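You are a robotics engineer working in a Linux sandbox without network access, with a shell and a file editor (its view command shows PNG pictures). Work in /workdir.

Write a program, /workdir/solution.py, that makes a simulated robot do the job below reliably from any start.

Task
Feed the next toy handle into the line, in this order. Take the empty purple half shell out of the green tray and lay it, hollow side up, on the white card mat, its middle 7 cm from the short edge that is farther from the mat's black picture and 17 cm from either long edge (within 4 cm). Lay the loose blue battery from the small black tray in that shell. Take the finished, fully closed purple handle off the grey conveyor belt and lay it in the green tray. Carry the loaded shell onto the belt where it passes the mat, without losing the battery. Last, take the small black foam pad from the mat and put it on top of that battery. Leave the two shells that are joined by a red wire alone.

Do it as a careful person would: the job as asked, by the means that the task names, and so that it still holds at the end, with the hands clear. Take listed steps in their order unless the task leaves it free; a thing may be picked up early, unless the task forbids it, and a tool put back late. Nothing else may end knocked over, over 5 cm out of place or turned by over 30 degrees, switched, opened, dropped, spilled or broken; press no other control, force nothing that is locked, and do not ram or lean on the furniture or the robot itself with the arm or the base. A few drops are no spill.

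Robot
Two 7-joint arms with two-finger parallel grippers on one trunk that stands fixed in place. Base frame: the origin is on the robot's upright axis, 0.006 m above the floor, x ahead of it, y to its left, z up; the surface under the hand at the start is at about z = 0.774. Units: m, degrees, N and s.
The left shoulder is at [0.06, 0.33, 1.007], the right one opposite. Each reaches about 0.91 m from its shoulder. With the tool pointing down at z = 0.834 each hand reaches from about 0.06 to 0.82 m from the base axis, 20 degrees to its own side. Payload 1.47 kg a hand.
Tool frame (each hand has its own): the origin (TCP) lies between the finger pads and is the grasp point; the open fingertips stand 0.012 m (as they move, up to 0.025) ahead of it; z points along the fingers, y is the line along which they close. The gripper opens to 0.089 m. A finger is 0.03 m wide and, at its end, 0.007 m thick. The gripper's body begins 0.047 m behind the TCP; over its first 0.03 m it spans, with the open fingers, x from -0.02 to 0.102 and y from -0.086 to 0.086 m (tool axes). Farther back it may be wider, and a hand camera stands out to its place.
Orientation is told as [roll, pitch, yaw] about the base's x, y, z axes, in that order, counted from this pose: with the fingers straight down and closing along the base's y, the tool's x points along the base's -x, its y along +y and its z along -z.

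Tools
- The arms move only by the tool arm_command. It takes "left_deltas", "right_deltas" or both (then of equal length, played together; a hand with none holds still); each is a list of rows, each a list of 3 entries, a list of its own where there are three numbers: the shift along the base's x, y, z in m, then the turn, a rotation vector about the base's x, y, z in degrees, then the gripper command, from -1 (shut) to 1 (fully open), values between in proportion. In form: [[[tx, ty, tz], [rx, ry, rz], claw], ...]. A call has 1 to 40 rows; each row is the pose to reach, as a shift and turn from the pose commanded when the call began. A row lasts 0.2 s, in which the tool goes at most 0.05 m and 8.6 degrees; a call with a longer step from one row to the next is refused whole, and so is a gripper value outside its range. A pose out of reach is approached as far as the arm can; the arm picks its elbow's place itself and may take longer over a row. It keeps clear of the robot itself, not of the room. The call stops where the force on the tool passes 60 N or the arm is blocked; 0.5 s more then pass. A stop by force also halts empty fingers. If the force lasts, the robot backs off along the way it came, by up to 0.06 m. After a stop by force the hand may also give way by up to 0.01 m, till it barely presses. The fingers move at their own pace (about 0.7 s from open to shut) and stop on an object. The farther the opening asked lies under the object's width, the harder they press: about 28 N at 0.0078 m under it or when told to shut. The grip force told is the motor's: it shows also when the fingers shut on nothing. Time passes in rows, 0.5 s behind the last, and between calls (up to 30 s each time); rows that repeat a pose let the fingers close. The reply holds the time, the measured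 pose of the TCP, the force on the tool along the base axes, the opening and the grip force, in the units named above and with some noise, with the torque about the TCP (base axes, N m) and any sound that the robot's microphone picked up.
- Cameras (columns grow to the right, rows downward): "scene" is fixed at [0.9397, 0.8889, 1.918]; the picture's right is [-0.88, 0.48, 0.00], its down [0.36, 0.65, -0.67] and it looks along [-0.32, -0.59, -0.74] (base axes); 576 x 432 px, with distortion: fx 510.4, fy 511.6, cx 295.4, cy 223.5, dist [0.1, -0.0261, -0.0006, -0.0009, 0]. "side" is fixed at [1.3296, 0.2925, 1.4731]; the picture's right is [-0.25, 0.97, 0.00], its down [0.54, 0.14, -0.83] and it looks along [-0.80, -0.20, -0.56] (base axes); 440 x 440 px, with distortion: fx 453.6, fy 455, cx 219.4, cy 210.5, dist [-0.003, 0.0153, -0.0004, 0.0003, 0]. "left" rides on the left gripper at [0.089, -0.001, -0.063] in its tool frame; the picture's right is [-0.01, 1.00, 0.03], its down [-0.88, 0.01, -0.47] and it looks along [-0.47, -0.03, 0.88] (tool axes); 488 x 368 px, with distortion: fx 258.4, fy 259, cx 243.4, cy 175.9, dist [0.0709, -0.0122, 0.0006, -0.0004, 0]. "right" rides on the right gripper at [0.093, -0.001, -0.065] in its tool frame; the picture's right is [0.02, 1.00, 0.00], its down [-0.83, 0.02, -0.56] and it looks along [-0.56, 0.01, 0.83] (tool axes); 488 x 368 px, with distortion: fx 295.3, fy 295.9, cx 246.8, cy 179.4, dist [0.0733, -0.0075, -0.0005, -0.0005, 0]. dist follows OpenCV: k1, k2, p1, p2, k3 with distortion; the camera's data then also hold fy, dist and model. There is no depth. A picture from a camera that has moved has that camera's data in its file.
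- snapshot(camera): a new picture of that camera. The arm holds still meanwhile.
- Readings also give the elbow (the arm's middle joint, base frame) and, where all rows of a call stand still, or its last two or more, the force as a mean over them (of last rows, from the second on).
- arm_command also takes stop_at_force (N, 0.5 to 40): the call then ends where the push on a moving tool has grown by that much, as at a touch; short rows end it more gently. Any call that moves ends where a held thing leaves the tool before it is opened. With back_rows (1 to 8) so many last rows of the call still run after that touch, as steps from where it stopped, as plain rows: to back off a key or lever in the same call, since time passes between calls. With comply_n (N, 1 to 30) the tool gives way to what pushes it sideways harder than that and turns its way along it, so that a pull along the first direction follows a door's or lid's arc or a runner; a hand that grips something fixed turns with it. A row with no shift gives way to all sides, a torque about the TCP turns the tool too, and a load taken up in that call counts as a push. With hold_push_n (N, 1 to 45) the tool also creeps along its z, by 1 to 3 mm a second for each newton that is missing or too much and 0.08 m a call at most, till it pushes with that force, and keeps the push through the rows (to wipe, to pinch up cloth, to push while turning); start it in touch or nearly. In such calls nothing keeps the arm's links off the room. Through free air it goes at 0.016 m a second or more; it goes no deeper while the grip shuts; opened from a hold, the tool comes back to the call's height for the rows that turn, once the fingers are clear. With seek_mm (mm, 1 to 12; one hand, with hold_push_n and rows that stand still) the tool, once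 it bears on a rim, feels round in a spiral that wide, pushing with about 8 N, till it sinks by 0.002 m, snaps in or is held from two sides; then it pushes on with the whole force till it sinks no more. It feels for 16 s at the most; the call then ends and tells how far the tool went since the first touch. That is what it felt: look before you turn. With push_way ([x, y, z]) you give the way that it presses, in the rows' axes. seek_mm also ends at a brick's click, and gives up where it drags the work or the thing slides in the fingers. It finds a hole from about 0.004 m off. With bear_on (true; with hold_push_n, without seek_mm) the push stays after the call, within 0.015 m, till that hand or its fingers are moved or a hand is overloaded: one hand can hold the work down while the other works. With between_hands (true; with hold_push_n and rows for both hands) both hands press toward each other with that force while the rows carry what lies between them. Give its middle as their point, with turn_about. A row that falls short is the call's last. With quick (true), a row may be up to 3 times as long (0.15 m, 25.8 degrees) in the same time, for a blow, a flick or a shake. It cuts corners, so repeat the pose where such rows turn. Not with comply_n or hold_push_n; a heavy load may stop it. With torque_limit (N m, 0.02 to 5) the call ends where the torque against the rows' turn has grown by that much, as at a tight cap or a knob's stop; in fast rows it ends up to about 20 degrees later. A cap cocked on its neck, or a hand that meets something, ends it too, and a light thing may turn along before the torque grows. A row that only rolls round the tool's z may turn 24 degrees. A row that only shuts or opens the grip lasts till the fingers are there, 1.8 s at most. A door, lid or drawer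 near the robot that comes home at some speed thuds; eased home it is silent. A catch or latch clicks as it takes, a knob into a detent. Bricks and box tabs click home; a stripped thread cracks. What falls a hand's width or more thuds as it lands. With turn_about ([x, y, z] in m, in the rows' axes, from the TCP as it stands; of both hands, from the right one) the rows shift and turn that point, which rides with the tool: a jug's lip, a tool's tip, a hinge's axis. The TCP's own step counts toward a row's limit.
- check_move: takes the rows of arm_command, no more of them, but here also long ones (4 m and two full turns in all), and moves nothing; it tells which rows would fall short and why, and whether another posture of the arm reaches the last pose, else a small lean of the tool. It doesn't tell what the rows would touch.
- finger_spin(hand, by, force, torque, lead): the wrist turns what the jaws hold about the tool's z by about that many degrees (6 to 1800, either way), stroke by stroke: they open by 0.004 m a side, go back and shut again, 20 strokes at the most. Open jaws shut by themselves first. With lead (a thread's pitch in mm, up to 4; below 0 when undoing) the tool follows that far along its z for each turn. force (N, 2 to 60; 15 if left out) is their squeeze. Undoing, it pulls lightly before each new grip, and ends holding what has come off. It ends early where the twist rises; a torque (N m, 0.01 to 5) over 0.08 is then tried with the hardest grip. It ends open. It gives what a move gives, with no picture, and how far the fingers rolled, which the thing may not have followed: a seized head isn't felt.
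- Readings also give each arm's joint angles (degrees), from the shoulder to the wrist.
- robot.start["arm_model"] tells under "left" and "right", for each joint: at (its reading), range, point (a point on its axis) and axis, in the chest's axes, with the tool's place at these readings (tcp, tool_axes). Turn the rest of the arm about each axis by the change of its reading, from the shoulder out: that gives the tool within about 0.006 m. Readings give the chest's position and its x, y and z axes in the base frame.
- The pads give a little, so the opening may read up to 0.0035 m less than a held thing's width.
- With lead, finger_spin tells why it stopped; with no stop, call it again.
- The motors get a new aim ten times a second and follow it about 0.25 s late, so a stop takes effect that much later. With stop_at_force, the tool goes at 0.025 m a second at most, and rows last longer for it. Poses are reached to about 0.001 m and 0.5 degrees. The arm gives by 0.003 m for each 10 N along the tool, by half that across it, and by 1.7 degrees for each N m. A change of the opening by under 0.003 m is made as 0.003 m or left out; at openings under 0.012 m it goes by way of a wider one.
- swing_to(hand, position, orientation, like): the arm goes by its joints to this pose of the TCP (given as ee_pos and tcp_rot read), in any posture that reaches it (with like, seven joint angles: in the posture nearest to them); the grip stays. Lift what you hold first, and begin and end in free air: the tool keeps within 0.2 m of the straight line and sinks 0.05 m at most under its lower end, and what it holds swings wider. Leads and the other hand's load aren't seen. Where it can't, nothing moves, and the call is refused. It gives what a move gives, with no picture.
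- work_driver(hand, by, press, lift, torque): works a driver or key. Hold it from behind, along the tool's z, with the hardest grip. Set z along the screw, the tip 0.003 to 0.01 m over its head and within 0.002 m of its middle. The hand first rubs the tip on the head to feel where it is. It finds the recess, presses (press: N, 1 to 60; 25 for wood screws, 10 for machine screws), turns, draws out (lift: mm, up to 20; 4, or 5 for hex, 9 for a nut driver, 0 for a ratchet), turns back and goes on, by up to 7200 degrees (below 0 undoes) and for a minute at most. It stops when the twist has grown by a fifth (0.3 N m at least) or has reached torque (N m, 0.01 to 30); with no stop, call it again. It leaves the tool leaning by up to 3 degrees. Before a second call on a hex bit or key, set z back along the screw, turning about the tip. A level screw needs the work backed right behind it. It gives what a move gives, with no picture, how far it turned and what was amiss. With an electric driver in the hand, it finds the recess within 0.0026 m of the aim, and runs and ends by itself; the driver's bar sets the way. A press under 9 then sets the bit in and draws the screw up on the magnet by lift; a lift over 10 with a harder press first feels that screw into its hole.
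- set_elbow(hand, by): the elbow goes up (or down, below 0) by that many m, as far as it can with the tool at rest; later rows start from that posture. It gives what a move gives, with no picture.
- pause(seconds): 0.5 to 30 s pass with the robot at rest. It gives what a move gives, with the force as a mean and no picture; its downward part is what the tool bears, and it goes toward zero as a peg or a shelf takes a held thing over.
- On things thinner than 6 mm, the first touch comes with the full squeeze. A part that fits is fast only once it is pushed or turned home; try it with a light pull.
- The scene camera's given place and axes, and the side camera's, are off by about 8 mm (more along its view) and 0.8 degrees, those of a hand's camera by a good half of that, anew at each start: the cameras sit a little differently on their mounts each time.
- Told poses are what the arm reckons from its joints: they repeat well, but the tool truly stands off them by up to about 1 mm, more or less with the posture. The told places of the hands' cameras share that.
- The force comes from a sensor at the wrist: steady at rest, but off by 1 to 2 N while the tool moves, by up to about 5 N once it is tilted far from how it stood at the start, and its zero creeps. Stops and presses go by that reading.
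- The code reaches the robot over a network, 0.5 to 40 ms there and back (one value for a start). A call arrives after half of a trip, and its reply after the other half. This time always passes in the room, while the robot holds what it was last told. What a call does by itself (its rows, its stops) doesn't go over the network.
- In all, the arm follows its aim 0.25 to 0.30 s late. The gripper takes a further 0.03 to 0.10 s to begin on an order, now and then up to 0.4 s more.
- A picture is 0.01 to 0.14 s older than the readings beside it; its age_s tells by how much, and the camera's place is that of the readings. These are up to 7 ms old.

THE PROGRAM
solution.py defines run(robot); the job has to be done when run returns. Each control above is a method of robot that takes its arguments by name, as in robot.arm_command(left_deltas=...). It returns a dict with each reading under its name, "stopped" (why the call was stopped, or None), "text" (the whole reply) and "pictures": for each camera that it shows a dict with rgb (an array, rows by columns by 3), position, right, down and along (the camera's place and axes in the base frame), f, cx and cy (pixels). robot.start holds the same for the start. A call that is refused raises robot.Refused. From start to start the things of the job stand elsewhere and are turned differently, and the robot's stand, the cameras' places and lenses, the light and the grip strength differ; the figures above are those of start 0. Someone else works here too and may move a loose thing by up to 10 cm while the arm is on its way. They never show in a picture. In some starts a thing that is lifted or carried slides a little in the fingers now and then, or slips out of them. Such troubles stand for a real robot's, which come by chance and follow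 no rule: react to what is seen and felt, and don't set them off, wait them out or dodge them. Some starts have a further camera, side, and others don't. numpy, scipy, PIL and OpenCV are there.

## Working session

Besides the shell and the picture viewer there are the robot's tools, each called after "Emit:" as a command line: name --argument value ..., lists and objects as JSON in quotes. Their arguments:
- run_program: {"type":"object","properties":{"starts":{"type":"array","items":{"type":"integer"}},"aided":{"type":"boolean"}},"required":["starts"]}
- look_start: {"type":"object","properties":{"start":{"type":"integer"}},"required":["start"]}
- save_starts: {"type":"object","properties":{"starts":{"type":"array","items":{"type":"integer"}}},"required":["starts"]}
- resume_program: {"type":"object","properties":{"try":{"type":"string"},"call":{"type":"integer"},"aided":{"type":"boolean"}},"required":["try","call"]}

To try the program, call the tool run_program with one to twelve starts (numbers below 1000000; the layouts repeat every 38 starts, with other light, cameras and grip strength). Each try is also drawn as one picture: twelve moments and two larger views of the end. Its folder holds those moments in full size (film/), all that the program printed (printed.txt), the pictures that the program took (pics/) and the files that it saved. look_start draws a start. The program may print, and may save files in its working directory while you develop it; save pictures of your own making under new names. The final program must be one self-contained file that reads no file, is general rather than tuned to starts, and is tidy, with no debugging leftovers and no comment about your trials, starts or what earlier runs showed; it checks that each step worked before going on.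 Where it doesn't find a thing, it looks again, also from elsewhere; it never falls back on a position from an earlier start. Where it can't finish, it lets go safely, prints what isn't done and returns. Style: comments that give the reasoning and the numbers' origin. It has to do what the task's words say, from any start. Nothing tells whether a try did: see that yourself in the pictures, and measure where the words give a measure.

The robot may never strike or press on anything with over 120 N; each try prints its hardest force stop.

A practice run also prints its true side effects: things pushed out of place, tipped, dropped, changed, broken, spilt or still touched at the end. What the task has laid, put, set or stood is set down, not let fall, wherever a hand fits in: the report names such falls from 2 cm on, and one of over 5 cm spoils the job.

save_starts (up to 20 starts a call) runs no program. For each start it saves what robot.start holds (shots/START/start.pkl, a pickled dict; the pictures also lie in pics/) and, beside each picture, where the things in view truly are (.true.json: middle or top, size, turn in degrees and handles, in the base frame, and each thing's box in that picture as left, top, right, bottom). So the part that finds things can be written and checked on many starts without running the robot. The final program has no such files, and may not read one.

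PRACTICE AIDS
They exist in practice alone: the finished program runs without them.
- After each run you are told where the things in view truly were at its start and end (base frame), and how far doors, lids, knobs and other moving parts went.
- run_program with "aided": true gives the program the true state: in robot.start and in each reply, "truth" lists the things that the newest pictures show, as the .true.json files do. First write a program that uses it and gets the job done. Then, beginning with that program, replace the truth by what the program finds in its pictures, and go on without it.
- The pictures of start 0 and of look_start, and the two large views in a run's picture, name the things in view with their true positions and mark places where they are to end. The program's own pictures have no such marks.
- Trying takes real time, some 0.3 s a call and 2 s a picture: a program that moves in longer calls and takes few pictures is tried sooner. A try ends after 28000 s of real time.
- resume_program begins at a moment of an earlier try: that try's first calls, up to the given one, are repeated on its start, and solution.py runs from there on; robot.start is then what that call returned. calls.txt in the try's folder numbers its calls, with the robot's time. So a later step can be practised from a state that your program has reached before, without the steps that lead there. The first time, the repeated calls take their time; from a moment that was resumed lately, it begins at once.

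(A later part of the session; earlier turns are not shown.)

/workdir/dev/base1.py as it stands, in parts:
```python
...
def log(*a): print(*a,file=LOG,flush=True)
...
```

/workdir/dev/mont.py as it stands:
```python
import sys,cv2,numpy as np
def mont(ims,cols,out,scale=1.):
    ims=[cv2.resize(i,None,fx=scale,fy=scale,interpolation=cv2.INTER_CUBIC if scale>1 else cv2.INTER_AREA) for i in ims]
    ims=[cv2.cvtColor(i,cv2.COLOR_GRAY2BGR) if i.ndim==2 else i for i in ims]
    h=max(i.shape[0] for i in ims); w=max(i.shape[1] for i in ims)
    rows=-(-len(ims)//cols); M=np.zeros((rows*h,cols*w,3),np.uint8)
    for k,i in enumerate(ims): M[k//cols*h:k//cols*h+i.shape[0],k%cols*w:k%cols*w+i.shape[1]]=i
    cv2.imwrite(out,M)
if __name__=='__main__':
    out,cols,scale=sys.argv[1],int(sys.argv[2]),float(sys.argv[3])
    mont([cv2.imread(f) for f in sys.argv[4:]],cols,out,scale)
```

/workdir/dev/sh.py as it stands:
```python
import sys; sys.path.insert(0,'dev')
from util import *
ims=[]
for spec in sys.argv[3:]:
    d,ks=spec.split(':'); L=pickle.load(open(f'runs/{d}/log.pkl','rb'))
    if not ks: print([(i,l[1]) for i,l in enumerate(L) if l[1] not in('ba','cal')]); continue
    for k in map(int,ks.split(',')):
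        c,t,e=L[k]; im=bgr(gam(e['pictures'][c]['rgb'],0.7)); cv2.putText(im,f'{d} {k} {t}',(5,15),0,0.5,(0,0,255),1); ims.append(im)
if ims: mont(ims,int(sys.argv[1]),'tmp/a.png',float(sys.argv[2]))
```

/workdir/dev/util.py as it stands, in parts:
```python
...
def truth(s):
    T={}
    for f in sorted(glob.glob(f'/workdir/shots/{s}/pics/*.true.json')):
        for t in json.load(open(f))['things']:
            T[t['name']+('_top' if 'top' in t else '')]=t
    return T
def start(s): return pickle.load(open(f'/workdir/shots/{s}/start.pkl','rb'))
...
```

View /workdir/tmp/a.png

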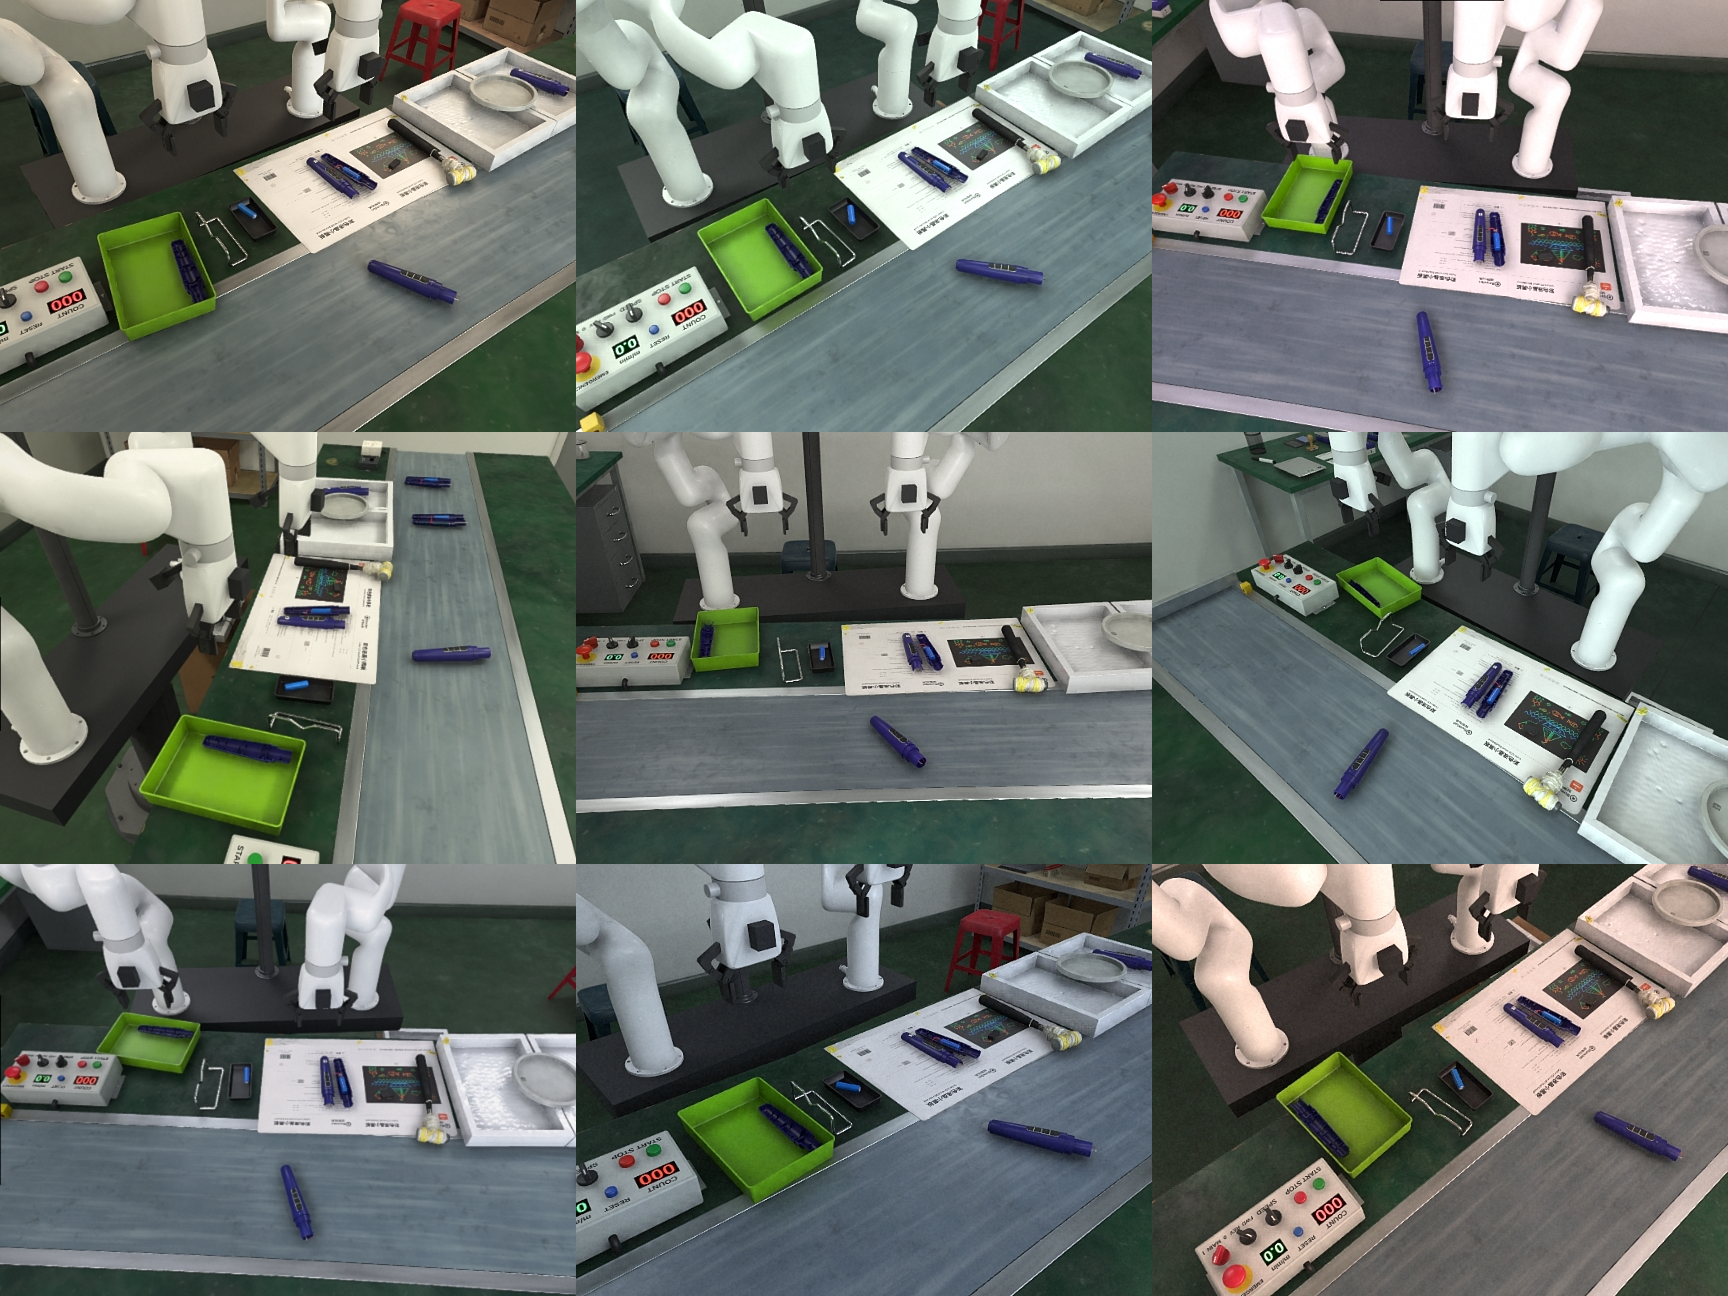

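```bash
cd /workdir && python3 dev/sh.py 4 0.9 007_start1: && python3 dev/sh.py 4 0.9 007_start1:0,5,26,27,28,29,31,33,34,35,37,39,41,44,45,46,48,49,54,55
```

```text
[(26, 'shell'), (27, 'shell'), (28, 'shell'), (29, 'held shell'), (30, 'held shell'), (31, 'shell'), (32, 'shell'), (33, 'battery'), (34, 'battery'), (35, 'held battery'), (36, 'held battery'), (37, 'held battery'), (38, 'held battery'), (39, 'loaded'), (40, 'loaded'), (41, 'loaded'), (42, 'loaded'), (43, 'loaded'), (44, 'handle'), (45, 'handle'), (46, 'held handle'), (47, 'held handle'), (48, 'handle'), (49, 'loaded'), (50, 'loaded'), (51, 'held loaded'), (52, 'loaded'), (53, 'loaded'), (54, 'pad'), (55, 'pad'), (56, 'pad'), (57, 'held pad'), (58, 'held pad'), (59, 'held pad'), (60, 'done'), (61, 'done')]
```

View /workdir/tmp/a.png

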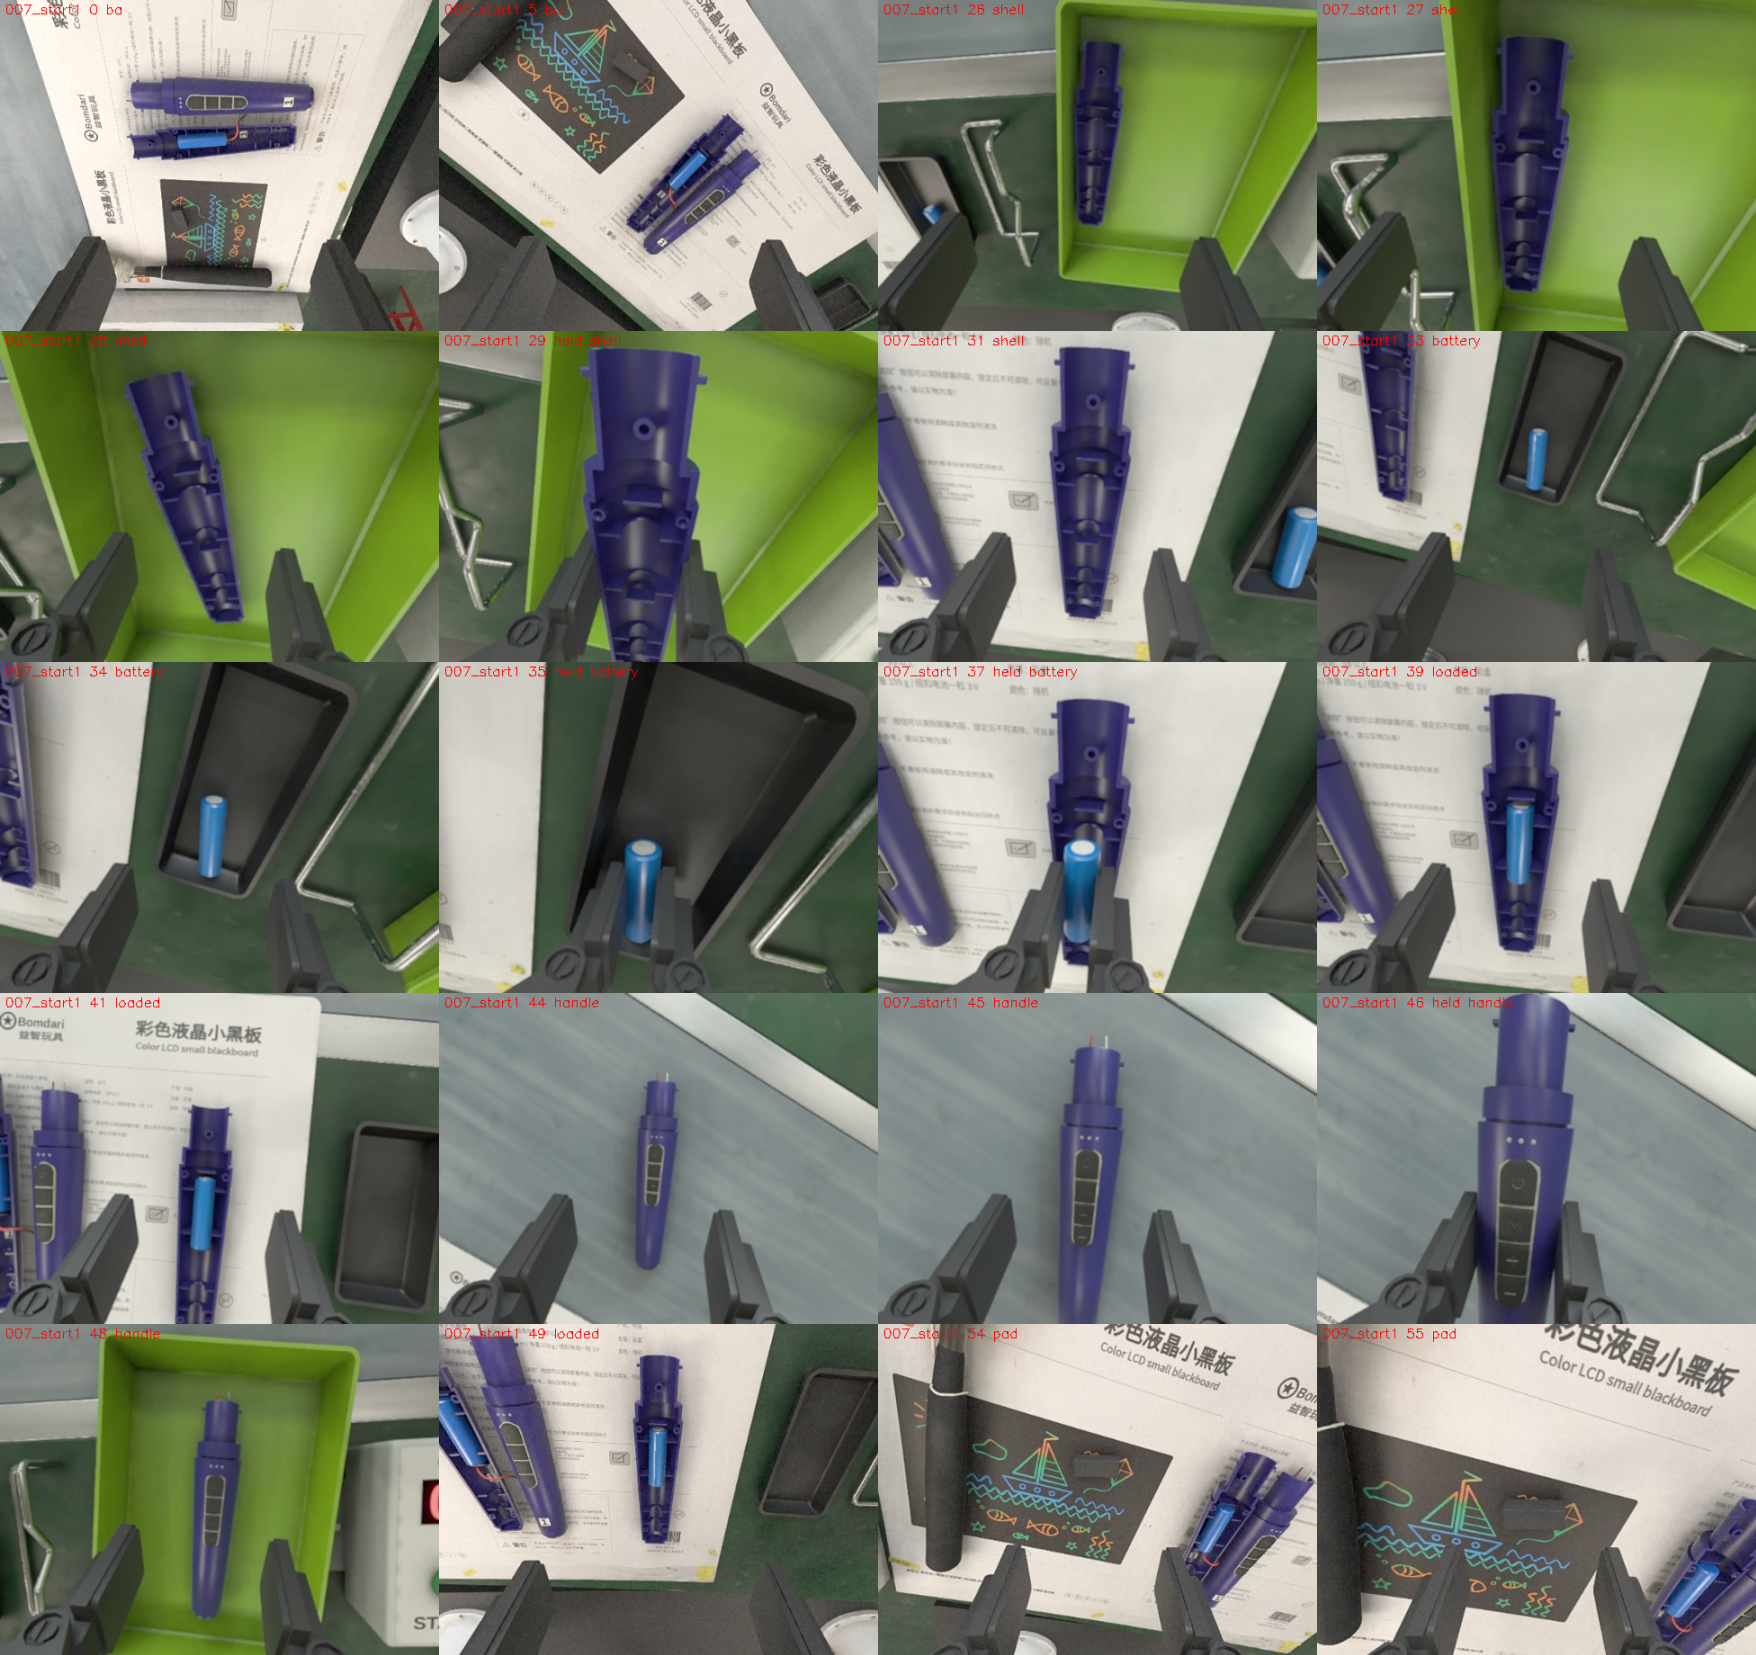

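```bash
cd /workdir && python3 -c "
import sys; sys.path.insert(0,'dev')
from util import *
for s in range(38):
    d=start(s); T=truth(s)
    r=lambda v:' '.join('%5.2f'%x for x in v)
    print('%2d'%s,'L',r(d['left_ee_pos']),'%4d'%d['left_joint angles'][6],'R',r(d['right_ee_pos']),'%4d'%d['right_joint angles'][6],'| tray',r(T['shell tray']['centre'][:2]),'%4d'%(T['shell tray']['yaw']%180-90),'sh',r(T['spare back shell']['centre'][:2]) if 'spare back shell' in T else None,'h',r(T['finished handle number eleven']['centre'][:2]),int(T['finished handle number eleven']['yaw']+90),'mat',r(T['card mat_top']['top'][:2]), 'rest',r(T['wire tool rest']['centre'][:2]))
print(start(0).keys()); print(start(0)['arm_model']['left'].keys() if hasattr(start(0)['arm_model']['left'],'keys') else 0); print(start(0)['arm_model']['left']); print({k:v for k,v in start(0)['pictures']['left'].items() if k!='rgb'})
names=set()
for s in range(38): names|=set(truth(s))
print(names)
"
```

```text
 0 L  0.37  0.13  1.10 -144 R  0.48 -0.32  1.01 -148 | tray  0.32 -0.32   11 sh  0.32 -0.38 h  0.77  0.06 29 mat  0.43  0.24 rest  0.44 -0.15Traceback (most recent call last):
  File "<string>", line 7, in <module>
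    print('%2d'%s,'L',r(d['left_ee_pos']),'%4d'%d['left_joint angles'][6],'R',r(d['right_ee_pos']),'%4d'%d['right_joint angles'][6],'| tray',r(T['shell tray']['centre'][:2]),'%4d'%(T['shell tray']['yaw']%180-90),'sh',r(T['spare back shell']['centre'][:2]) if 'spare back shell' in T else None,'h',r(T['finished handle number eleven']['centre'][:2]),int(T['finished handle number eleven']['yaw']+90),'mat',r(T['card mat_top']['top'][:2]), 'rest',r(T['wire tool rest']['centre'][:2]))
                                                                                                                                               ~^^^^^^^^^^^^^^
KeyError: 'shell tray'
```

```bash
cd /workdir && python3 -c "
import sys; sys.path.insert(0,'dev')
from util import *
import collections
names=collections.Counter()
for s in range(38):
    d=start(s); T=truth(s); names.update(list(T))
    r=lambda v:' '.join('%d'%round(x*100) for x in v)
    print('%2d'%s,'L',r(d['left_ee_pos']),'%d'%d['left_joint angles'][6],'R',r(d['right_ee_pos']),'%d'%d['right_joint angles'][6],'|T',r(T['shell tray_top']['top'][:2]),'%d'%(T['shell tray_top']['yaw']%180-90),'S',r(T['spare back shell']['centre'][:2]) if 'spare back shell' in T else None,'H',r(T['finished handle number eleven']['centre'][:2]),int(T['finished handle number eleven']['yaw']+90),'M',r(T['card mat_top']['top'][:2]))
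print({k:v for k,v in start(0)['pictures']['left'].items() if k!='rgb'})
print(names)
"
```

```text
 0 L 37 13 110 -144 R 48 -32 101 -148 |T 32 -32 11 S 32 -38 H 77 6 29 M 43 24
 1 L 48 10 104 -151 R 44 -22 107 -137 |T 45 -35 -11 S 48 -29 H 76 5 24 M 42 21
 2 L 41 22 104 -142 R 44 -15 101 -146 |T 41 -27 3 S 42 -21 H 72 14 44 M 38 27
 3 L 36 16 110 -142 R 43 -17 105 -146 |T 50 -29 15 S 50 -35 H 76 14 32 M 40 26
 4 L 39 7 106 -141 R 44 -30 101 -148 |T 39 -33 7 S 38 -39 H 72 6 21 M 37 21
 5 L 37 13 110 -144 R 41 -21 105 -145 |T 30 -30 -4 S 32 -25 H 73 8 17 M 40 25
 6 L 44 15 105 -135 R 45 -34 102 -145 |T 45 -33 -15 S 42 -38 H 76 6 15 M 44 23
 7 L 36 15 110 -137 R 34 -19 112 -139 |T 52 -33 -6 S 54 -27 H 78 9 34 M 43 23
 8 L 43 18 101 -143 R 43 -17 105 -146 |T 42 -29 -5 S 44 -23 H 76 9 32 M 43 26
 9 L 38 7 110 -140 R 40 -23 105 -145 |T 37 -33 -4 S 39 -28 H 76 5 13 M 43 22
10 L 43 18 105 -156 R 38 -10 108 -140 |T 49 -23 -3 S 47 -28 H 74 20 37 M 38 31
11 L 47 26 101 -139 R 36 -15 111 -139 |T 37 -28 7 S 38 -22 H 72 16 36 M 38 28
12 L 45 12 102 -149 R 48 -33 103 -150 |T 43 -30 -3 S 41 -36 H 73 8 12 M 38 24
13 L 45 12 101 -150 R 41 -22 107 -145 |T 28 -34 8 S 29 -28 H 72 6 45 M 40 23
14 L 37 13 110 -144 R 43 -17 105 -146 |T 45 -27 12 S 45 -33 H 72 16 23 M 37 27
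15 L 44 16 101 -150 R 41 -21 103 -145 |T 46 -33 3 S 47 -27 H 83 12 19 M 47 22
16 L 44 14 103 -151 R 41 -21 109 -133 |T 35 -34 12 S 35 -28 H 74 11 45 M 40 24
17 L 45 11 105 -149 R 42 -27 110 -140 |T 37 -33 -1 S 36 -38 H 74 6 42 M 40 21
18 L 48 24 101 -153 R 45 -12 105 -150 |T 48 -22 -1 S 47 -28 H 73 19 39 M 38 31
19 L 42 20 111 -139 R 36 -14 110 -139 |T 38 -27 2 S 36 -33 H 84 12 27 M 49 30
20 L 43 17 102 -150 R 38 -27 107 -145 |T 35 -31 3 S 34 -37 H 78 10 38 M 42 23
21 L 45 10 102 -149 R 41 -21 108 -132 |T 50 -32 4 S 49 -38 H 76 10 47 M 40 23
22 L 38 9 110 -140 R 40 -23 110 -133 |T 29 -34 82 S 34 -36 H 75 11 15 M 39 25
23 L 45 11 104 -150 R 36 -16 110 -138 |T 37 -32 -12 S 40 -26 H 75 5 9 M 43 23
24 L 44 15 106 -150 R 42 -20 102 -145 |T 29 -33 -1 S 30 -28 H 71 8 40 M 37 22
25 L 44 14 100 -150 R 42 -20 106 -132 |T 49 -33 3 S 48 -39 H 78 12 58 M 41 23
26 L 44 14 101 -150 R 43 -26 107 -138 |T 30 -34 76 S 25 -31 H 81 7 15 M 46 24
27 L 43 18 104 -143 R 42 -19 107 -146 |T 35 -30 -8 S 37 -24 H 79 8 36 M 45 25
28 L 39 5 105 -139 R 41 -31 103 -140 |T 36 -34 -5 S 34 -39 H 76 2 18 M 43 20
29 L 42 19 102 -143 R 37 -12 108 -140 |T 46 -29 13 S 47 -23 H 75 14 42 M 39 26
30 L 43 32 103 156 R 39 -6 105 -141 |T 31 -23 7 S 32 -17 H 70 22 31 M 35 32
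31 L 42 19 103 -143 R 43 -18 107 -146 |T 40 -31 -3 S 42 -25 H 79 9 24 M 46 26
32 L 38 9 110 -141 R 44 -25 105 -139 |T 50 -33 0 S 52 -27 H 85 5 23 M 51 21
33 L 37 12 109 -141 R 43 -17 106 -146 |T 36 -29 -2 S 35 -35 H 76 11 31 M 43 27
34 L 42 18 101 -143 R 37 -13 108 -139 |T 48 -28 -1 S 49 -22 H 74 16 30 M 39 28
35 L 36 14 111 -144 R 37 -14 111 -139 |T 37 -27 9 S 36 -33 H 78 20 21 M 42 31
36 L 43 17 102 -150 R 42 -19 105 -146 |T 32 -30 5 S 33 -24 H 75 12 33 M 40 27
37 L 42 19 101 -143 R 42 -20 107 -132 |T 33 -26 3 S 31 -32 H 71 17 30 M 35 30
{'position': array([0.2791, 0.1322, 1.1658]), 'right': array([ 0.0058,  0.9996, -0.0263]), 'down': array([0.8804, 0.0073, 0.4743]), 'along': array([ 0.4743, -0.026 , -0.88  ]), 'f': 258.4, 'cx': 243.4, 'cy': 175.9, 'fy': 259.0, 'dist': array([ 0.0709, -0.0122,  0.0006, -0.0004,  0.    ]), 'model': 'radial', 'age_s': 0.112}
Counter({'spare back shell': 38, 'card mat_top': 38, 'spare battery': 38, 'finished handle number eleven': 38, 'shell tray_top': 38, 'conveyor belt_top': 38, 'foam pad': 38, 'toy handle number one mode button': 38, 'toy handle number one minus button': 37, 'toy handle number one plus button': 37, 'front shell': 37, 'toy handle number one power button': 36, 'wire tool rest': 33, 'battery lead': 32, 'battery': 27, 'toy handle number one': 25, 'shell tray': 15, 'small parts tray': 9, 'start button': 7, 'stop button': 3, 'reset button': 1, 'speed dial': 1, 'flat strip of tape': 1, 'padded hammer': 1, 'finished handle number eleven minus button': 1, 'crumpled wad of tape': 1})
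```

```bash
cd /workdir && python3 -c "
import sys; sys.path.insert(0,'dev')
from util import *
for s in (30,11,18,0): print(s,start(s)['left_joint angles'],start(s)['right_joint angles'],start(s)['left_elbow'])
for s in range(38):
    T=truth(s)
    for n in('small parts tray','flat strip of tape','padded hammer','crumpled wad of tape'):
        if n in T: print(s,n,T[n]['centre'],T[n].get('size'),T[n].get('yaw'),T['card mat_top']['top'],T['spare battery']['centre'],T['spare battery']['yaw'])
L=pickle.load(open('runs/007_start1/log.pkl','rb'))
print([t for t in L[39][2]['truth'] if t['name'].startswith('spare')])
print([(i,c,round(d[c+'_width'],3),d[c+'_ee_pos'][2]) for i,(c,t,d) in enumerate(L[:26])])
"; ls runs/007_start1; ls runs/007_start1/*.py
```

```text
30 [-61.9, -36.9, 49.0, 125.8, 27.3, 81.5, 156.3] [35.0, -11.1, 3.9, 115.0, 0.8, 76.2, -141.4] [0.0249, 0.1799, 1.2621]
11 [91.8, -40.2, -64.4, 120.9, -36.1, 81.0, -139.6] [60.6, -25.7, -22.2, 116.6, -9.5, 87.4, -139.1] [0.1131, 0.4999, 1.2451]
18 [77.1, -19.5, -57.5, 119.4, -17.2, 72.1, -153.4] [41.0, -7.8, -11.7, 110.9, -1.7, 76.6, -150.1] [0.0871, 0.4091, 1.2929]
0 [44.1, -21.6, -9.0, 115.7, -3.2, 85.6, -144.1] [85.1, -39.3, -65.6, 118.6, -35.7, 81.9, -148.6] [0.0231, 0.377, 1.299]
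2 small parts tray [0.426, -0.042, 0.794] [0.064, 0.127, 0.018] -84.0 [0.382, 0.271, 0.787] [0.409, -0.038, 0.794] -117.0
3 small parts tray [0.426, -0.062, 0.786] [0.064, 0.127, 0.018] -82.0 [0.395, 0.255, 0.779] [0.411, -0.058, 0.786] 112.0
5 small parts tray [0.413, -0.067, 0.79] [0.064, 0.127, 0.018] -98.0 [0.404, 0.25, 0.783] [0.391, -0.067, 0.79] -81.0
7 flat strip of tape [0.272, 0.245, 0.791] [0.015, 0.009, 0.001] -56.0 [0.432, 0.226, 0.79] [0.44, -0.077, 0.798] 102.0
9 small parts tray [0.437, -0.105, 0.79] [0.064, 0.127, 0.018] -92.0 [0.431, 0.215, 0.782] [0.405, -0.104, 0.79] 103.0
11 padded hammer [0.406, 0.475, 0.803] [0.294, 0.083, 0.034] 5.0 [0.376, 0.278, 0.786] [0.391, -0.027, 0.793] -78.0
14 small parts tray [0.41, -0.043, 0.793] [0.064, 0.127, 0.018] -81.0 [0.366, 0.272, 0.786] [0.393, -0.035, 0.793] 94.0
18 small parts tray [0.414, -0.003, 0.782] [0.064, 0.127, 0.018] -86.0 [0.378, 0.309, 0.775] [0.396, -0.005, 0.782] -83.0
24 small parts tray [0.377, -0.09, 0.796] [0.064, 0.127, 0.018] -94.0 [0.367, 0.225, 0.788] [0.356, -0.081, 0.796] 73.0
32 small parts tray [0.508, -0.104, 0.787] [0.064, 0.127, 0.018] -92.0 [0.514, 0.212, 0.779] [0.492, -0.099, 0.787] 119.0
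33 small parts tray [0.42, -0.044, 0.798] [0.064, 0.127, 0.018] -94.0 [0.426, 0.268, 0.791] [0.407, -0.04, 0.798] -76.0
35 crumpled wad of tape [0.327, 0.043, 0.779] [0.011, 0.005, 0.002] -123.0 [0.415, 0.307, 0.778] [0.439, -0.015, 0.785] 73.0
[{'name': 'spare back shell', 'centre': [0.408, 0.022, 0.794], 'size': [0.038, 0.175, 0.019], 'yaw': -92.0, 'tilt': 2, 'foot_top_z': [0.781, 0.807]}, {'name': 'spare battery', 'centre': [0.418, 0.022, 0.796], 'size': [0.014, 0.051, 0.014], 'yaw': 88.0, 'tilt': 9, 'foot_top_z': [0.788, 0.803]}]
[(0, 'left', 0.089, 0.9833), (1, 'left', 0.089, 0.9812), (2, 'left', 0.089, 0.9914), (3, 'left', 0.089, 0.9827), (4, 'left', 0.089, 0.9815), (5, 'left', 0.089, 0.9914), (6, 'left', 0.089, 0.9832), (7, 'left', 0.089, 0.9871), (8, 'left', 0.089, 0.8462), (9, 'left', 0.06, 0.8462), (10, 'left', 0.04, 0.8462), (11, 'left', 0.02, 0.8462), (12, 'left', 0.0, 0.8462), (13, 'right', 0.089, 0.9825), (14, 'right', 0.089, 0.9811), (15, 'right', 0.089, 0.9922), (16, 'right', 0.089, 0.9828), (17, 'right', 0.089, 0.9814), (18, 'right', 0.089, 0.9916), (19, 'right', 0.089, 0.9829), (20, 'right', 0.089, 0.9861), (21, 'right', 0.089, 0.8462), (22, 'right', 0.06, 0.8462), (23, 'right', 0.04, 0.8462), (24, 'right', 0.02, 0.8462), (25, 'right', 0.0, 0.8462)]
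calls.txt
film
film.png
log.pkl
log.txt
pics
printed.txt
solution.py
runs/007_start1/solution.py
```

```bash
cd /workdir && cat > dev/p1.py <<'EOF'
"""Feed the next toy handle into the line.

Every step is the same loop: see where things are, move one of them, see whether it lies as asked,
and if not go round again. So a thing that was moved or has slipped needs no code of its own.

Things are found by colour and shape: a plan view of a picture is searched for the footprint, then
the outline of a simple solid model is fitted to the picture's edges. The program knows the sizes
of the parts and of the robot; all places and heights come from the cameras and from touch.

Units: m, degrees, N. A pose is a 4 x 4 matrix in the base frame.
"""
from itertools import product

import cv2
import numpy as np
from scipy.optimize import least_squares
from scipy.spatial.transform import Rotation

# --------------------------------------------------------------------------------------- geometry

UP = np.array([0.0, 0.0, 1.0])


def frame(at=(0, 0, 0), yaw=0, pitch=0, roll=0):
    pose = np.eye(4)
    pose[:3, :3] = Rotation.from_euler("ZYX", [yaw, pitch, roll], degrees=True).as_matrix()
    pose[:3, 3] = at
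    return pose


def angles(pose):
    """Yaw, pitch and roll, as frame() takes them."""
    return Rotation.from_matrix(pose[:3, :3]).as_euler("ZYX", degrees=True)


def yaw_of(pose):
    return np.degrees(np.arctan2(pose[1, 0], pose[0, 0]))


def origin(pose):
    return pose[:3, 3]


def out_of(pose, points):
    """Points given in the pose's own frame, told in the base frame."""
    return np.asarray(points) @ pose[:3, :3].T + origin(pose)


def into(pose, points):
    """Points given in the base frame, told in the pose's own frame."""
    return (np.asarray(points) - origin(pose)) @ pose[:3, :3]


def shifted(pose, by):
    pose = pose.copy()
    pose[:3, 3] += by
    return pose


def apart(a, b):
    """Level distance between two poses."""
    return np.linalg.norm((origin(a) - origin(b))[:2])


def wrap(angle, period=360):
    return (angle + period / 2) % period - period / 2


def box(xs, ys, zs):
    return np.array(list(product(xs, ys, zs)), float)


def lathe(profile, first=0, last=360):
    """Points of a body turned about x, from (x, radius) pairs; 180 to 360 is its lower half."""
    turns = np.radians(np.arange(first, last + 1, 15))
    return np.array([(x, r * np.cos(a), r * np.sin(a)) for x, r in profile for a in turns])


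def fingertip(width):
    """How far the fingertips stand ahead of the TCP. The fingers swing on 55 mm links, which
    gives the stated 0.012 when open and 0.025 when nearly shut."""
    return np.sqrt(0.055 ** 2 - (width / 2 - 0.009) ** 2) - 0.030


def fingers(width):
    """Convex pieces of both fingers in the tool frame: pad plate, its backing, the knuckle."""
    tip, face = fingertip(width), width / 2
    pieces = [box((-0.015, 0.015), (face, face + 0.0073), (tip - 0.040, tip - 0.001)),
              box((-0.0074, 0.0074), (face, face + 0.014), (tip - 0.045, tip - 0.011)),
              box((-0.018, 0.018), (face, face + 0.033), (tip - 0.070, tip - 0.042))]
    return [piece * (1, side, 1) for piece in pieces for side in (-1, 1)]


# ---------------------------------------------------------------------------------------- colours
# Each gives, for every pixel of a view, a value over 0 where it has that colour; +-1 is sure.
# They use log ratios to the green channel, which the exposure hardly changes. Typical ratios
# (blue, red): purple plastic (0.65, 0), battery sleeve (0.6, -0.7), green tray (-1.5, -0.4),
# bench (-0.25, -0.35), belt (0.1, -0.1), mat (0, 0). The borders lie about half way between.

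def purple(view):
    """Includes blue, so that a battery is no hole in the shell that it lies in."""
    return (view.blue - 0.32) / 0.2


def blue(view):
    return np.minimum((view.blue - 0.2) / 0.2, (-0.3 - view.red) / 0.2)


def green(view):
    return (-0.65 - view.blue) / 0.3


def white(view):
    return (view.light + 0.3) / 0.2


def black(view):
    """Dark and without a hue."""
    return np.minimum((-0.5 - view.light) / 0.3, (0.22 - np.hypot(view.blue, view.red)) / 0.12)


def dark(view):
    return (-0.7 - view.light) / 0.5


# ----------------------------------------------------------------------------------------- things

class Thing:
    """A solid model (convex pieces; x along its length, z up) and where it was last seen."""

    def __init__(self, name, pieces, colour, rest=0.0, period=180):
        self.name, self.pieces, self.colour = name, pieces, colour
        self.rest = rest        # height of its origin over what it lies on
        self.period = period    # turn after which it looks the same
        self.length, self.width, self.height = np.ptp(np.vstack(pieces), axis=0)
        self.pose = None

    def solid(self, pose=None):
        return [out_of(self.pose if pose is None else pose, piece) for piece in self.pieces]


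# Shell and handle share one profile, 175 mm long: tapering body, collar and neck (at +x).
BODY = [(-0.0875, 0.010), (-0.082, 0.013), (0.045, 0.0187)]
COLLAR = [(0.045, 0.017), (0.0575, 0.017)]
NECK = [(0.0575, 0.0127), (0.0875, 0.0127)]
TAPER = -2.5    # pitch at which they lie on the tapering body
BAY = 0.0117    # middle of the battery bay along the shell


def shell_model():
    # The neck is made of strips because one looks through its open end.
    neck = [lathe(NECK, first, first + 45) for first in range(180, 360, 45)]
    return Thing("shell", [lathe(BODY, 180), lathe(COLLAR, 180)] + neck, purple, 0.0168, 360)


def handle_model():
    return Thing("handle", [lathe(BODY), lathe(COLLAR), lathe(NECK)], purple, 0.0168, 360)


def battery_model():
    return Thing("battery", [lathe([(-0.025, 0.007), (0.025, 0.007)])], blue, 0.007)


def tray_model(name, floor, rim, height, colour):
    """floor and rim are outer half lengths and half widths."""
    corners = [box((-x, x), (-y, y), (z,)) for (x, y), z in ((floor, -height), (rim, 0))]
    return Thing(name, [np.vstack(corners)], colour, height)


def mat_model():
    """The white part of the 0.52 x 0.34 mat: four strips round the black picture (at +x)."""
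    strips = [((-0.26, 0.031), (-0.17, 0.17)), ((0.237, 0.26), (-0.17, 0.17)),
              ((-0.26, 0.26), (-0.17, -0.068)), ((-0.26, 0.26), (0.068, 0.17))]
    return Thing("mat", [box(xs, ys, (0,)) for xs, ys in strips], white, 0.0, 360)


# ----------------------------------------------------------------------------------------- seeing

class View:
    """One picture, freed of lens distortion and colour cast, with its camera's pose."""

    def __init__(self, picture, mount_error=np.eye(4), cast=1.0):
        rgb = np.asarray(picture["rgb"], np.float32)
        self.focal = np.array([picture["f"], picture.get("fy", picture["f"])])
        self.centre = np.array([picture["cx"], picture["cy"]])
        lens = np.vstack([np.c_[np.diag(self.focal), self.centre], UP])
        source = cv2.initUndistortRectifyMap(lens, np.array(picture.get("dist", np.zeros(5))),
                                             None, lens, rgb.shape[1::-1], cv2.CV_32FC1)
        self.hidden = (cv2.remap(np.ones(rgb.shape[:2]), *source, cv2.INTER_LINEAR) < 0.99)
        rgb = cv2.remap(rgb, *source, cv2.INTER_LINEAR, borderMode=cv2.BORDER_REPLICATE)
        self.rgb = (cv2.GaussianBlur(rgb, (0, 0), 0.6) / cast).astype(np.float32)
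        logs = np.log(self.rgb + 12)    # the 12 keeps the grain of dark pixels from being a hue
        self.red, self.blue = logs[..., 0] - logs[..., 1], logs[..., 2] - logs[..., 1]
        self.light = logs.mean(axis=2) - np.float32(np.percentile(logs.mean(axis=2), 93))
        axes = np.transpose([picture["right"], picture["down"], picture["along"]])
        told = frame(picture["position"], *Rotation.from_matrix(axes).as_euler("ZYX", degrees=True))
        self.pose = told @ mount_error

    def project(self, points):
        seen = into(self.pose, points)
        return seen[..., :2] / np.maximum(seen[..., 2:], 0.005) * self.focal + self.centre

    def cover(self, solid, grow=0):
        """Mask of the pixels that a solid covers."""
        mask = np.zeros(self.hidden.shape, np.uint8)
        for piece in solid:
            corners = np.round(self.project(piece) * 16).astype(np.int32)
            cv2.fillConvexPoly(mask, cv2.convexHull(corners), 1, shift=4)
        return cv2.dilate(mask, np.ones((2 * grow + 1, 2 * grow + 1), np.uint8)) > 0

    def plan(self, values, middle, cell, cells):
        """Pixel values laid out on the level plane through middle; 0 where it isn't seen."""
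        steps = np.arange(-cells, cells + 1) * cell
        points = middle + np.stack(np.meshgrid(steps, steps, [0.0]), axis=-1)[:, :, 0]
        return sample(values * ~self.hidden, self.project(points))

    def outline(self, solid):
        """Points every 2.5 px along the visible outline of a solid, and its outward normals."""
        points, normals = [], []
        for piece in solid:
            ring = piece[cv2.convexHull(self.project(piece).astype(np.float32),
                                        returnPoints=False)[:, 0]]
            ahead = np.roll(ring, -1, axis=0)
            sides = self.project(ahead) - self.project(ring)
            lengths = np.linalg.norm(sides, axis=1) + 1e-9
            marks = np.r_[0, np.cumsum(np.minimum(lengths, 600))]
            part, side = np.modf(np.interp(np.arange(0, marks[-1], 2.5), marks, range(len(marks))))
            side = side.astype(int) % len(ring)
            points.append(ring[side] + part[:, None] * (ahead - ring)[side])
            normals.append((sides[:, ::-1] * (1, -1) / lengths[:, None])[side])
        points, normals = np.vstack(points), np.vstack(normals)
        pixels = self.project(points)[None]
        free = sample(~(self.hidden | self.cover(solid)), pixels + 2.5 * normals)[0] > 0.99
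        free &= sample(~self.hidden, pixels - 2.5 * normals)[0] > 0.99
        return points[free], normals[free]

    def edges(self, colour, points, normals, span):
        """For each outline point the sharpest edge within span px along its normal at which the
        colour ends, and how sure that is (0 to 1)."""
        steps = np.arange(-span - 3, span + 3.1, 0.5)
        lines = self.project(points)[:, None] + steps[:, None] * normals[:, None]
        rgb, inside = sample(self.rgb, lines), sample(np.clip(colour(self), -1, 1), lines)
        seen = sample(~self.hidden, lines) > 0.99
        sharp = np.linalg.norm(rgb[:, 7:-3] - rgb[:, 3:-7], axis=2)
        sure = np.clip(inside[:, :-10] - inside[:, 10:], 0, 1) * (seen[:, :-10] & seen[:, 10:])
        rows, best = np.arange(len(points)), np.argmax((sharp * sure)[:, 1:-1], axis=1) + 1
        before, peak, after = (sharp[rows, best + k] for k in (-1, 0, 1))
        vertex = np.clip((after - before) / np.maximum(4 * peak - 2 * before - 2 * after, 1e-6), -1, 1)
        return lines[rows, best + 5] + 0.5 * vertex[:, None] * normals, sure[rows, best]


def sample(image, pixels):
    return cv2.remap(image.astype(np.float32), np.clip(pixels, -9, 9999).astype(np.float32), None,
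                     cv2.INTER_LINEAR)


def fit(thing, pose, views, leeway, spans=(12, 6, 3, 2)):
    """Fit the thing's outline to the edges in the views. leeway tells how far each of x, y, z,
    yaw, pitch and roll may well be off the given pose. Returns the pose and the share of the
    visible outline that lies on an edge."""
    def posed(step):
        change = step * leeway
        return pose @ frame(change[:3], *change[3:])

    def misses(step):
        return np.concatenate([((view.project(out_of(posed(step), own)) - edge) * normals).sum(1)
                               for view, own, normals, edge, _ in marks])

    step = np.zeros(6)
    for span in spans:
        marks = []
        for view in views:
            points, normals = view.outline(thing.solid(posed(step)))
            if len(points) >= 8:
                marks.append((view, into(posed(step), points), normals,
                              *view.edges(thing.colour, points, normals, span)))
        if not marks:
            return pose, 0.0
        sure = np.concatenate([mark[-1] for mark in marks])
        step = least_squares(lambda s: np.r_[misses(s) * sure, s * span], step,
                             loss="soft_l1", f_scale=span / 6).x
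    return posed(step), np.mean((np.abs(misses(step)) < 1.8) & (sure > 0.4))


def search(thing, view, middle, radius):
    """Where the thing's footprint best matches its colour on the level plane within radius of
    middle. Returns up to three (match, pose), best first: 1 is a footprint full of that colour
    with none of it around, 0 a plain area."""
    cell = min(thing.width / 10, 0.008)
    border = max(2, round(0.2 * thing.width / cell))
    half = int(np.hypot(thing.length, thing.width) / 2 / cell) + border + 2
    cells = int(radius / cell)
    plan = view.plan(np.clip(thing.colour(view), -1, 1), middle, cell, cells + half)
    best, best_yaw = np.zeros((2, 2 * cells + 1, 2 * cells + 1), np.float32)
    for yaw in range(0, thing.period, 5):
        foot = np.zeros((2 * half + 1, 2 * half + 1), np.uint8)
        for piece in thing.solid(frame(yaw=yaw)):
            corners = np.round((piece[:, :2] / cell + half) * 16).astype(np.int32)
            cv2.fillConvexPoly(foot, cv2.convexHull(corners), 1, shift=4)
        around = (cv2.distanceTransform(1 - foot, cv2.DIST_L2, 3) <= border) & (foot == 0)
        stamp = (foot / foot.sum() - around / around.sum()) / 2
        match = cv2.matchTemplate(plan, stamp.astype(np.float32), cv2.TM_CCORR)
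        best_yaw[match > best] = yaw
        best = np.maximum(best, match)
    found = []
    for _ in range(3):
        _, match, _, (column, row) = cv2.minMaxLoc(best)
        at = middle + (column - cells, row - cells, 0) * np.array(cell)
        found.append((match, frame(at, best_yaw[row, column])))
        cv2.circle(best, (column, row), int(thing.length / 2 / cell), 0, -1)
    return found
EOF
cat > tmp/t1.py <<'EOF'
import sys; sys.path.insert(0,'dev')
from util import *
from p1 import *
import time
mat=mat_model(); tray=tray_model('tray',(0.120,0.080),(0.126,0.086),0.043,green); han=handle_model()
for s in range(38):
    d=start(s); T=truth(s); out=[]
    for c in('scene','side'):
        v=View(d['pictures'][c])
        for th,mid,r,tr,ty in((mat,(0.5,0,0.78),0.6,T['card mat_top']['top'],T['card mat_top']['yaw']%180),(tray,(0.5,0,0.815),0.6,T['shell tray_top']['top'],T['shell tray_top']['yaw']+90)):
            t=time.time(); f=search(th,v,np.array(mid),r); m,P=f[0]
            out.append('%.2f/%.2f %3d %4d'%(m,f[1][0],np.linalg.norm(origin(P)[:2]-tr[:2])*1e3,wrap(yaw_of(P)-ty,th.period)))
    print(s,' | '.join(out))
print(time.time()-t)
EOF
python3 tmp/t1.py
```

```text
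0 0.67/0.46  10   -2 | 0.52/0.38  64   -1 | 0.64/0.38  14   -2 | 0.52/0.46  24    4
1 0.64/0.33  27    2 | 0.62/0.41  23    1 | 0.65/0.37   9    2 | 0.62/0.33  23   -9
2 0.71/0.46  10    1 | 0.67/0.34   7   -3 | 0.64/0.39   6    1 | 0.51/0.28  22   -3
3 0.65/0.43  11    0 | 0.66/0.40  11    0 | 0.67/0.44   1    0 | 0.51/0.45  58   85
4 0.64/0.45  21    3 | 0.69/0.32  14   -2 | 0.64/0.35   7   -2 | 0.64/0.28  15   -7
5 0.62/0.47  10    2 | 0.68/0.34  36    4 | 0.64/0.53  10    2 | 0.73/0.36   5    4
6 0.62/0.35  20   -1 | 0.64/0.39  21    0 | 0.63/0.38  18   -1 | 0.53/0.43  43   85
7 0.68/0.45  10    1 | 0.70/0.34  12    1 | 0.69/0.50  10    1 | 0.55/0.35   1    6
8 0.67/0.38  48    1 | 0.71/0.35  12    0 | 0.66/0.38   6    1 | 0.54/0.30  12    5
9 0.71/0.44  15    1 | 0.67/0.35   9    4 | 0.48/0.46 307 -144 | 0.78/0.31   5   -1
10 0.65/0.44  22   -2 | 0.78/0.31   6    3 | 0.65/0.44  15   -2 | 0.54/0.27  19    3
11 0.65/0.34  15   -2 | 0.53/0.35  21   -2 | 0.60/0.46   7   -2 | 0.53/0.44  63  -87
12 0.57/0.46  17   -1 | 0.65/0.27   7    3 | 0.61/0.36   8   -1 | 0.74/0.31  11    3
13 0.65/0.36  31    1 | 0.74/0.31  27   -3 | 0.65/0.58   6    1 | 0.41/0.33  15   -8
14 0.67/0.43  23   -2 | 0.70/0.29  17   -2 | 0.66/0.44  16   -2 | 0.30/0.25  20    3
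15 0.63/0.45  43    2 | 0.77/0.30  24   -3 | 0.64/0.49  17   -3 | 0.40/0.25  21   -3
16 0.65/0.49  16    2 | 0.45/0.31  37  -12 | 0.59/0.50   8    2 | 0.76/0.30  15    3
17 0.65/0.44  27    1 | 0.71/0.34   9    1 | 0.60/0.32   6    1 | 0.57/0.32  10    1
18 0.62/0.49  10   -1 | 0.63/0.28  18    1 | 0.67/0.45  14   -1 | 0.58/0.33  10    1
19 0.65/0.46  23   -2 | 0.59/0.40  38    3 | 0.65/0.42   2   -2 | 0.54/0.43  47   83
20 0.67/0.46  13    0 | 0.73/0.34  28   -3 | 0.64/0.40  17    0 | 0.64/0.34  13   -3
21 0.63/0.47  25    2 | 0.58/0.28  11   -4 | 0.59/0.42  10    2 | 0.63/0.36  14   -4
22 0.64/0.40   9   -3 | 0.51/0.40  41   -7 | 0.66/0.37   2    2 | 0.62/0.38  33    3
23 0.66/0.43   8   -3 | 0.67/0.34   5    2 | 0.59/0.56   7   -3 | 0.68/0.28  36   -8
24 0.62/0.43  33   -1 | 0.57/0.41  67   -9 | 0.64/0.37  11   -1 | 0.71/0.35  18    1
25 0.62/0.41   7    2 | 0.66/0.38  17   -3 | 0.64/0.39  10    2 | 0.50/0.41  67    2
26 0.61/0.49  20   -1 | 0.39/0.25  10   -1 | 0.67/0.44  15   -1 | 0.52/0.36  27  -86
27 0.66/0.39  13    2 | 0.73/0.34   1   -2 | 0.63/0.36  12    2 | 0.56/0.29  21    8
28 0.65/0.47  27    0 | 0.57/0.28  22    5 | 0.65/0.52   3    0 | 0.45/0.31  18    5
29 0.68/0.39  14    1 | 0.59/0.37  37    2 | 0.60/0.34  10    1 | 0.79/0.31   5    2
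30 0.51/0.40   5    3 | 0.55/0.26   5   -7 | 0.63/0.33  13   -2 | 0.65/0.36  18   -2
31 0.65/0.48  22   -3 | 0.53/0.33  17    3 | 0.62/0.43  44   -3 | 0.66/0.36  26    3
32 0.64/0.37  12   -1 | 0.68/0.34   8    0 | 0.61/0.37  12   -1 | 0.64/0.40   4    0
33 0.62/0.47  46    1 | 0.46/0.33  74   87 | 0.65/0.48  28    1 | 0.70/0.33  14    2
34 0.62/0.48  30    2 | 0.70/0.32  24    1 | 0.59/0.40  16   -3 | 0.77/0.29   7    1
35 0.67/0.41  13   -1 | 0.73/0.32  11    1 | 0.61/0.37  12   -1 | 0.48/0.31  10    1
36 0.69/0.49   5   -1 | 0.72/0.31   8   -5 | 0.70/0.43   3   -1 | 0.62/0.40   8    0
37 0.61/0.33   6    2 | 0.65/0.41   6   -3 | 0.59/0.40  27    2 | 0.41/0.29  82  -88
0.012785196304321289
```

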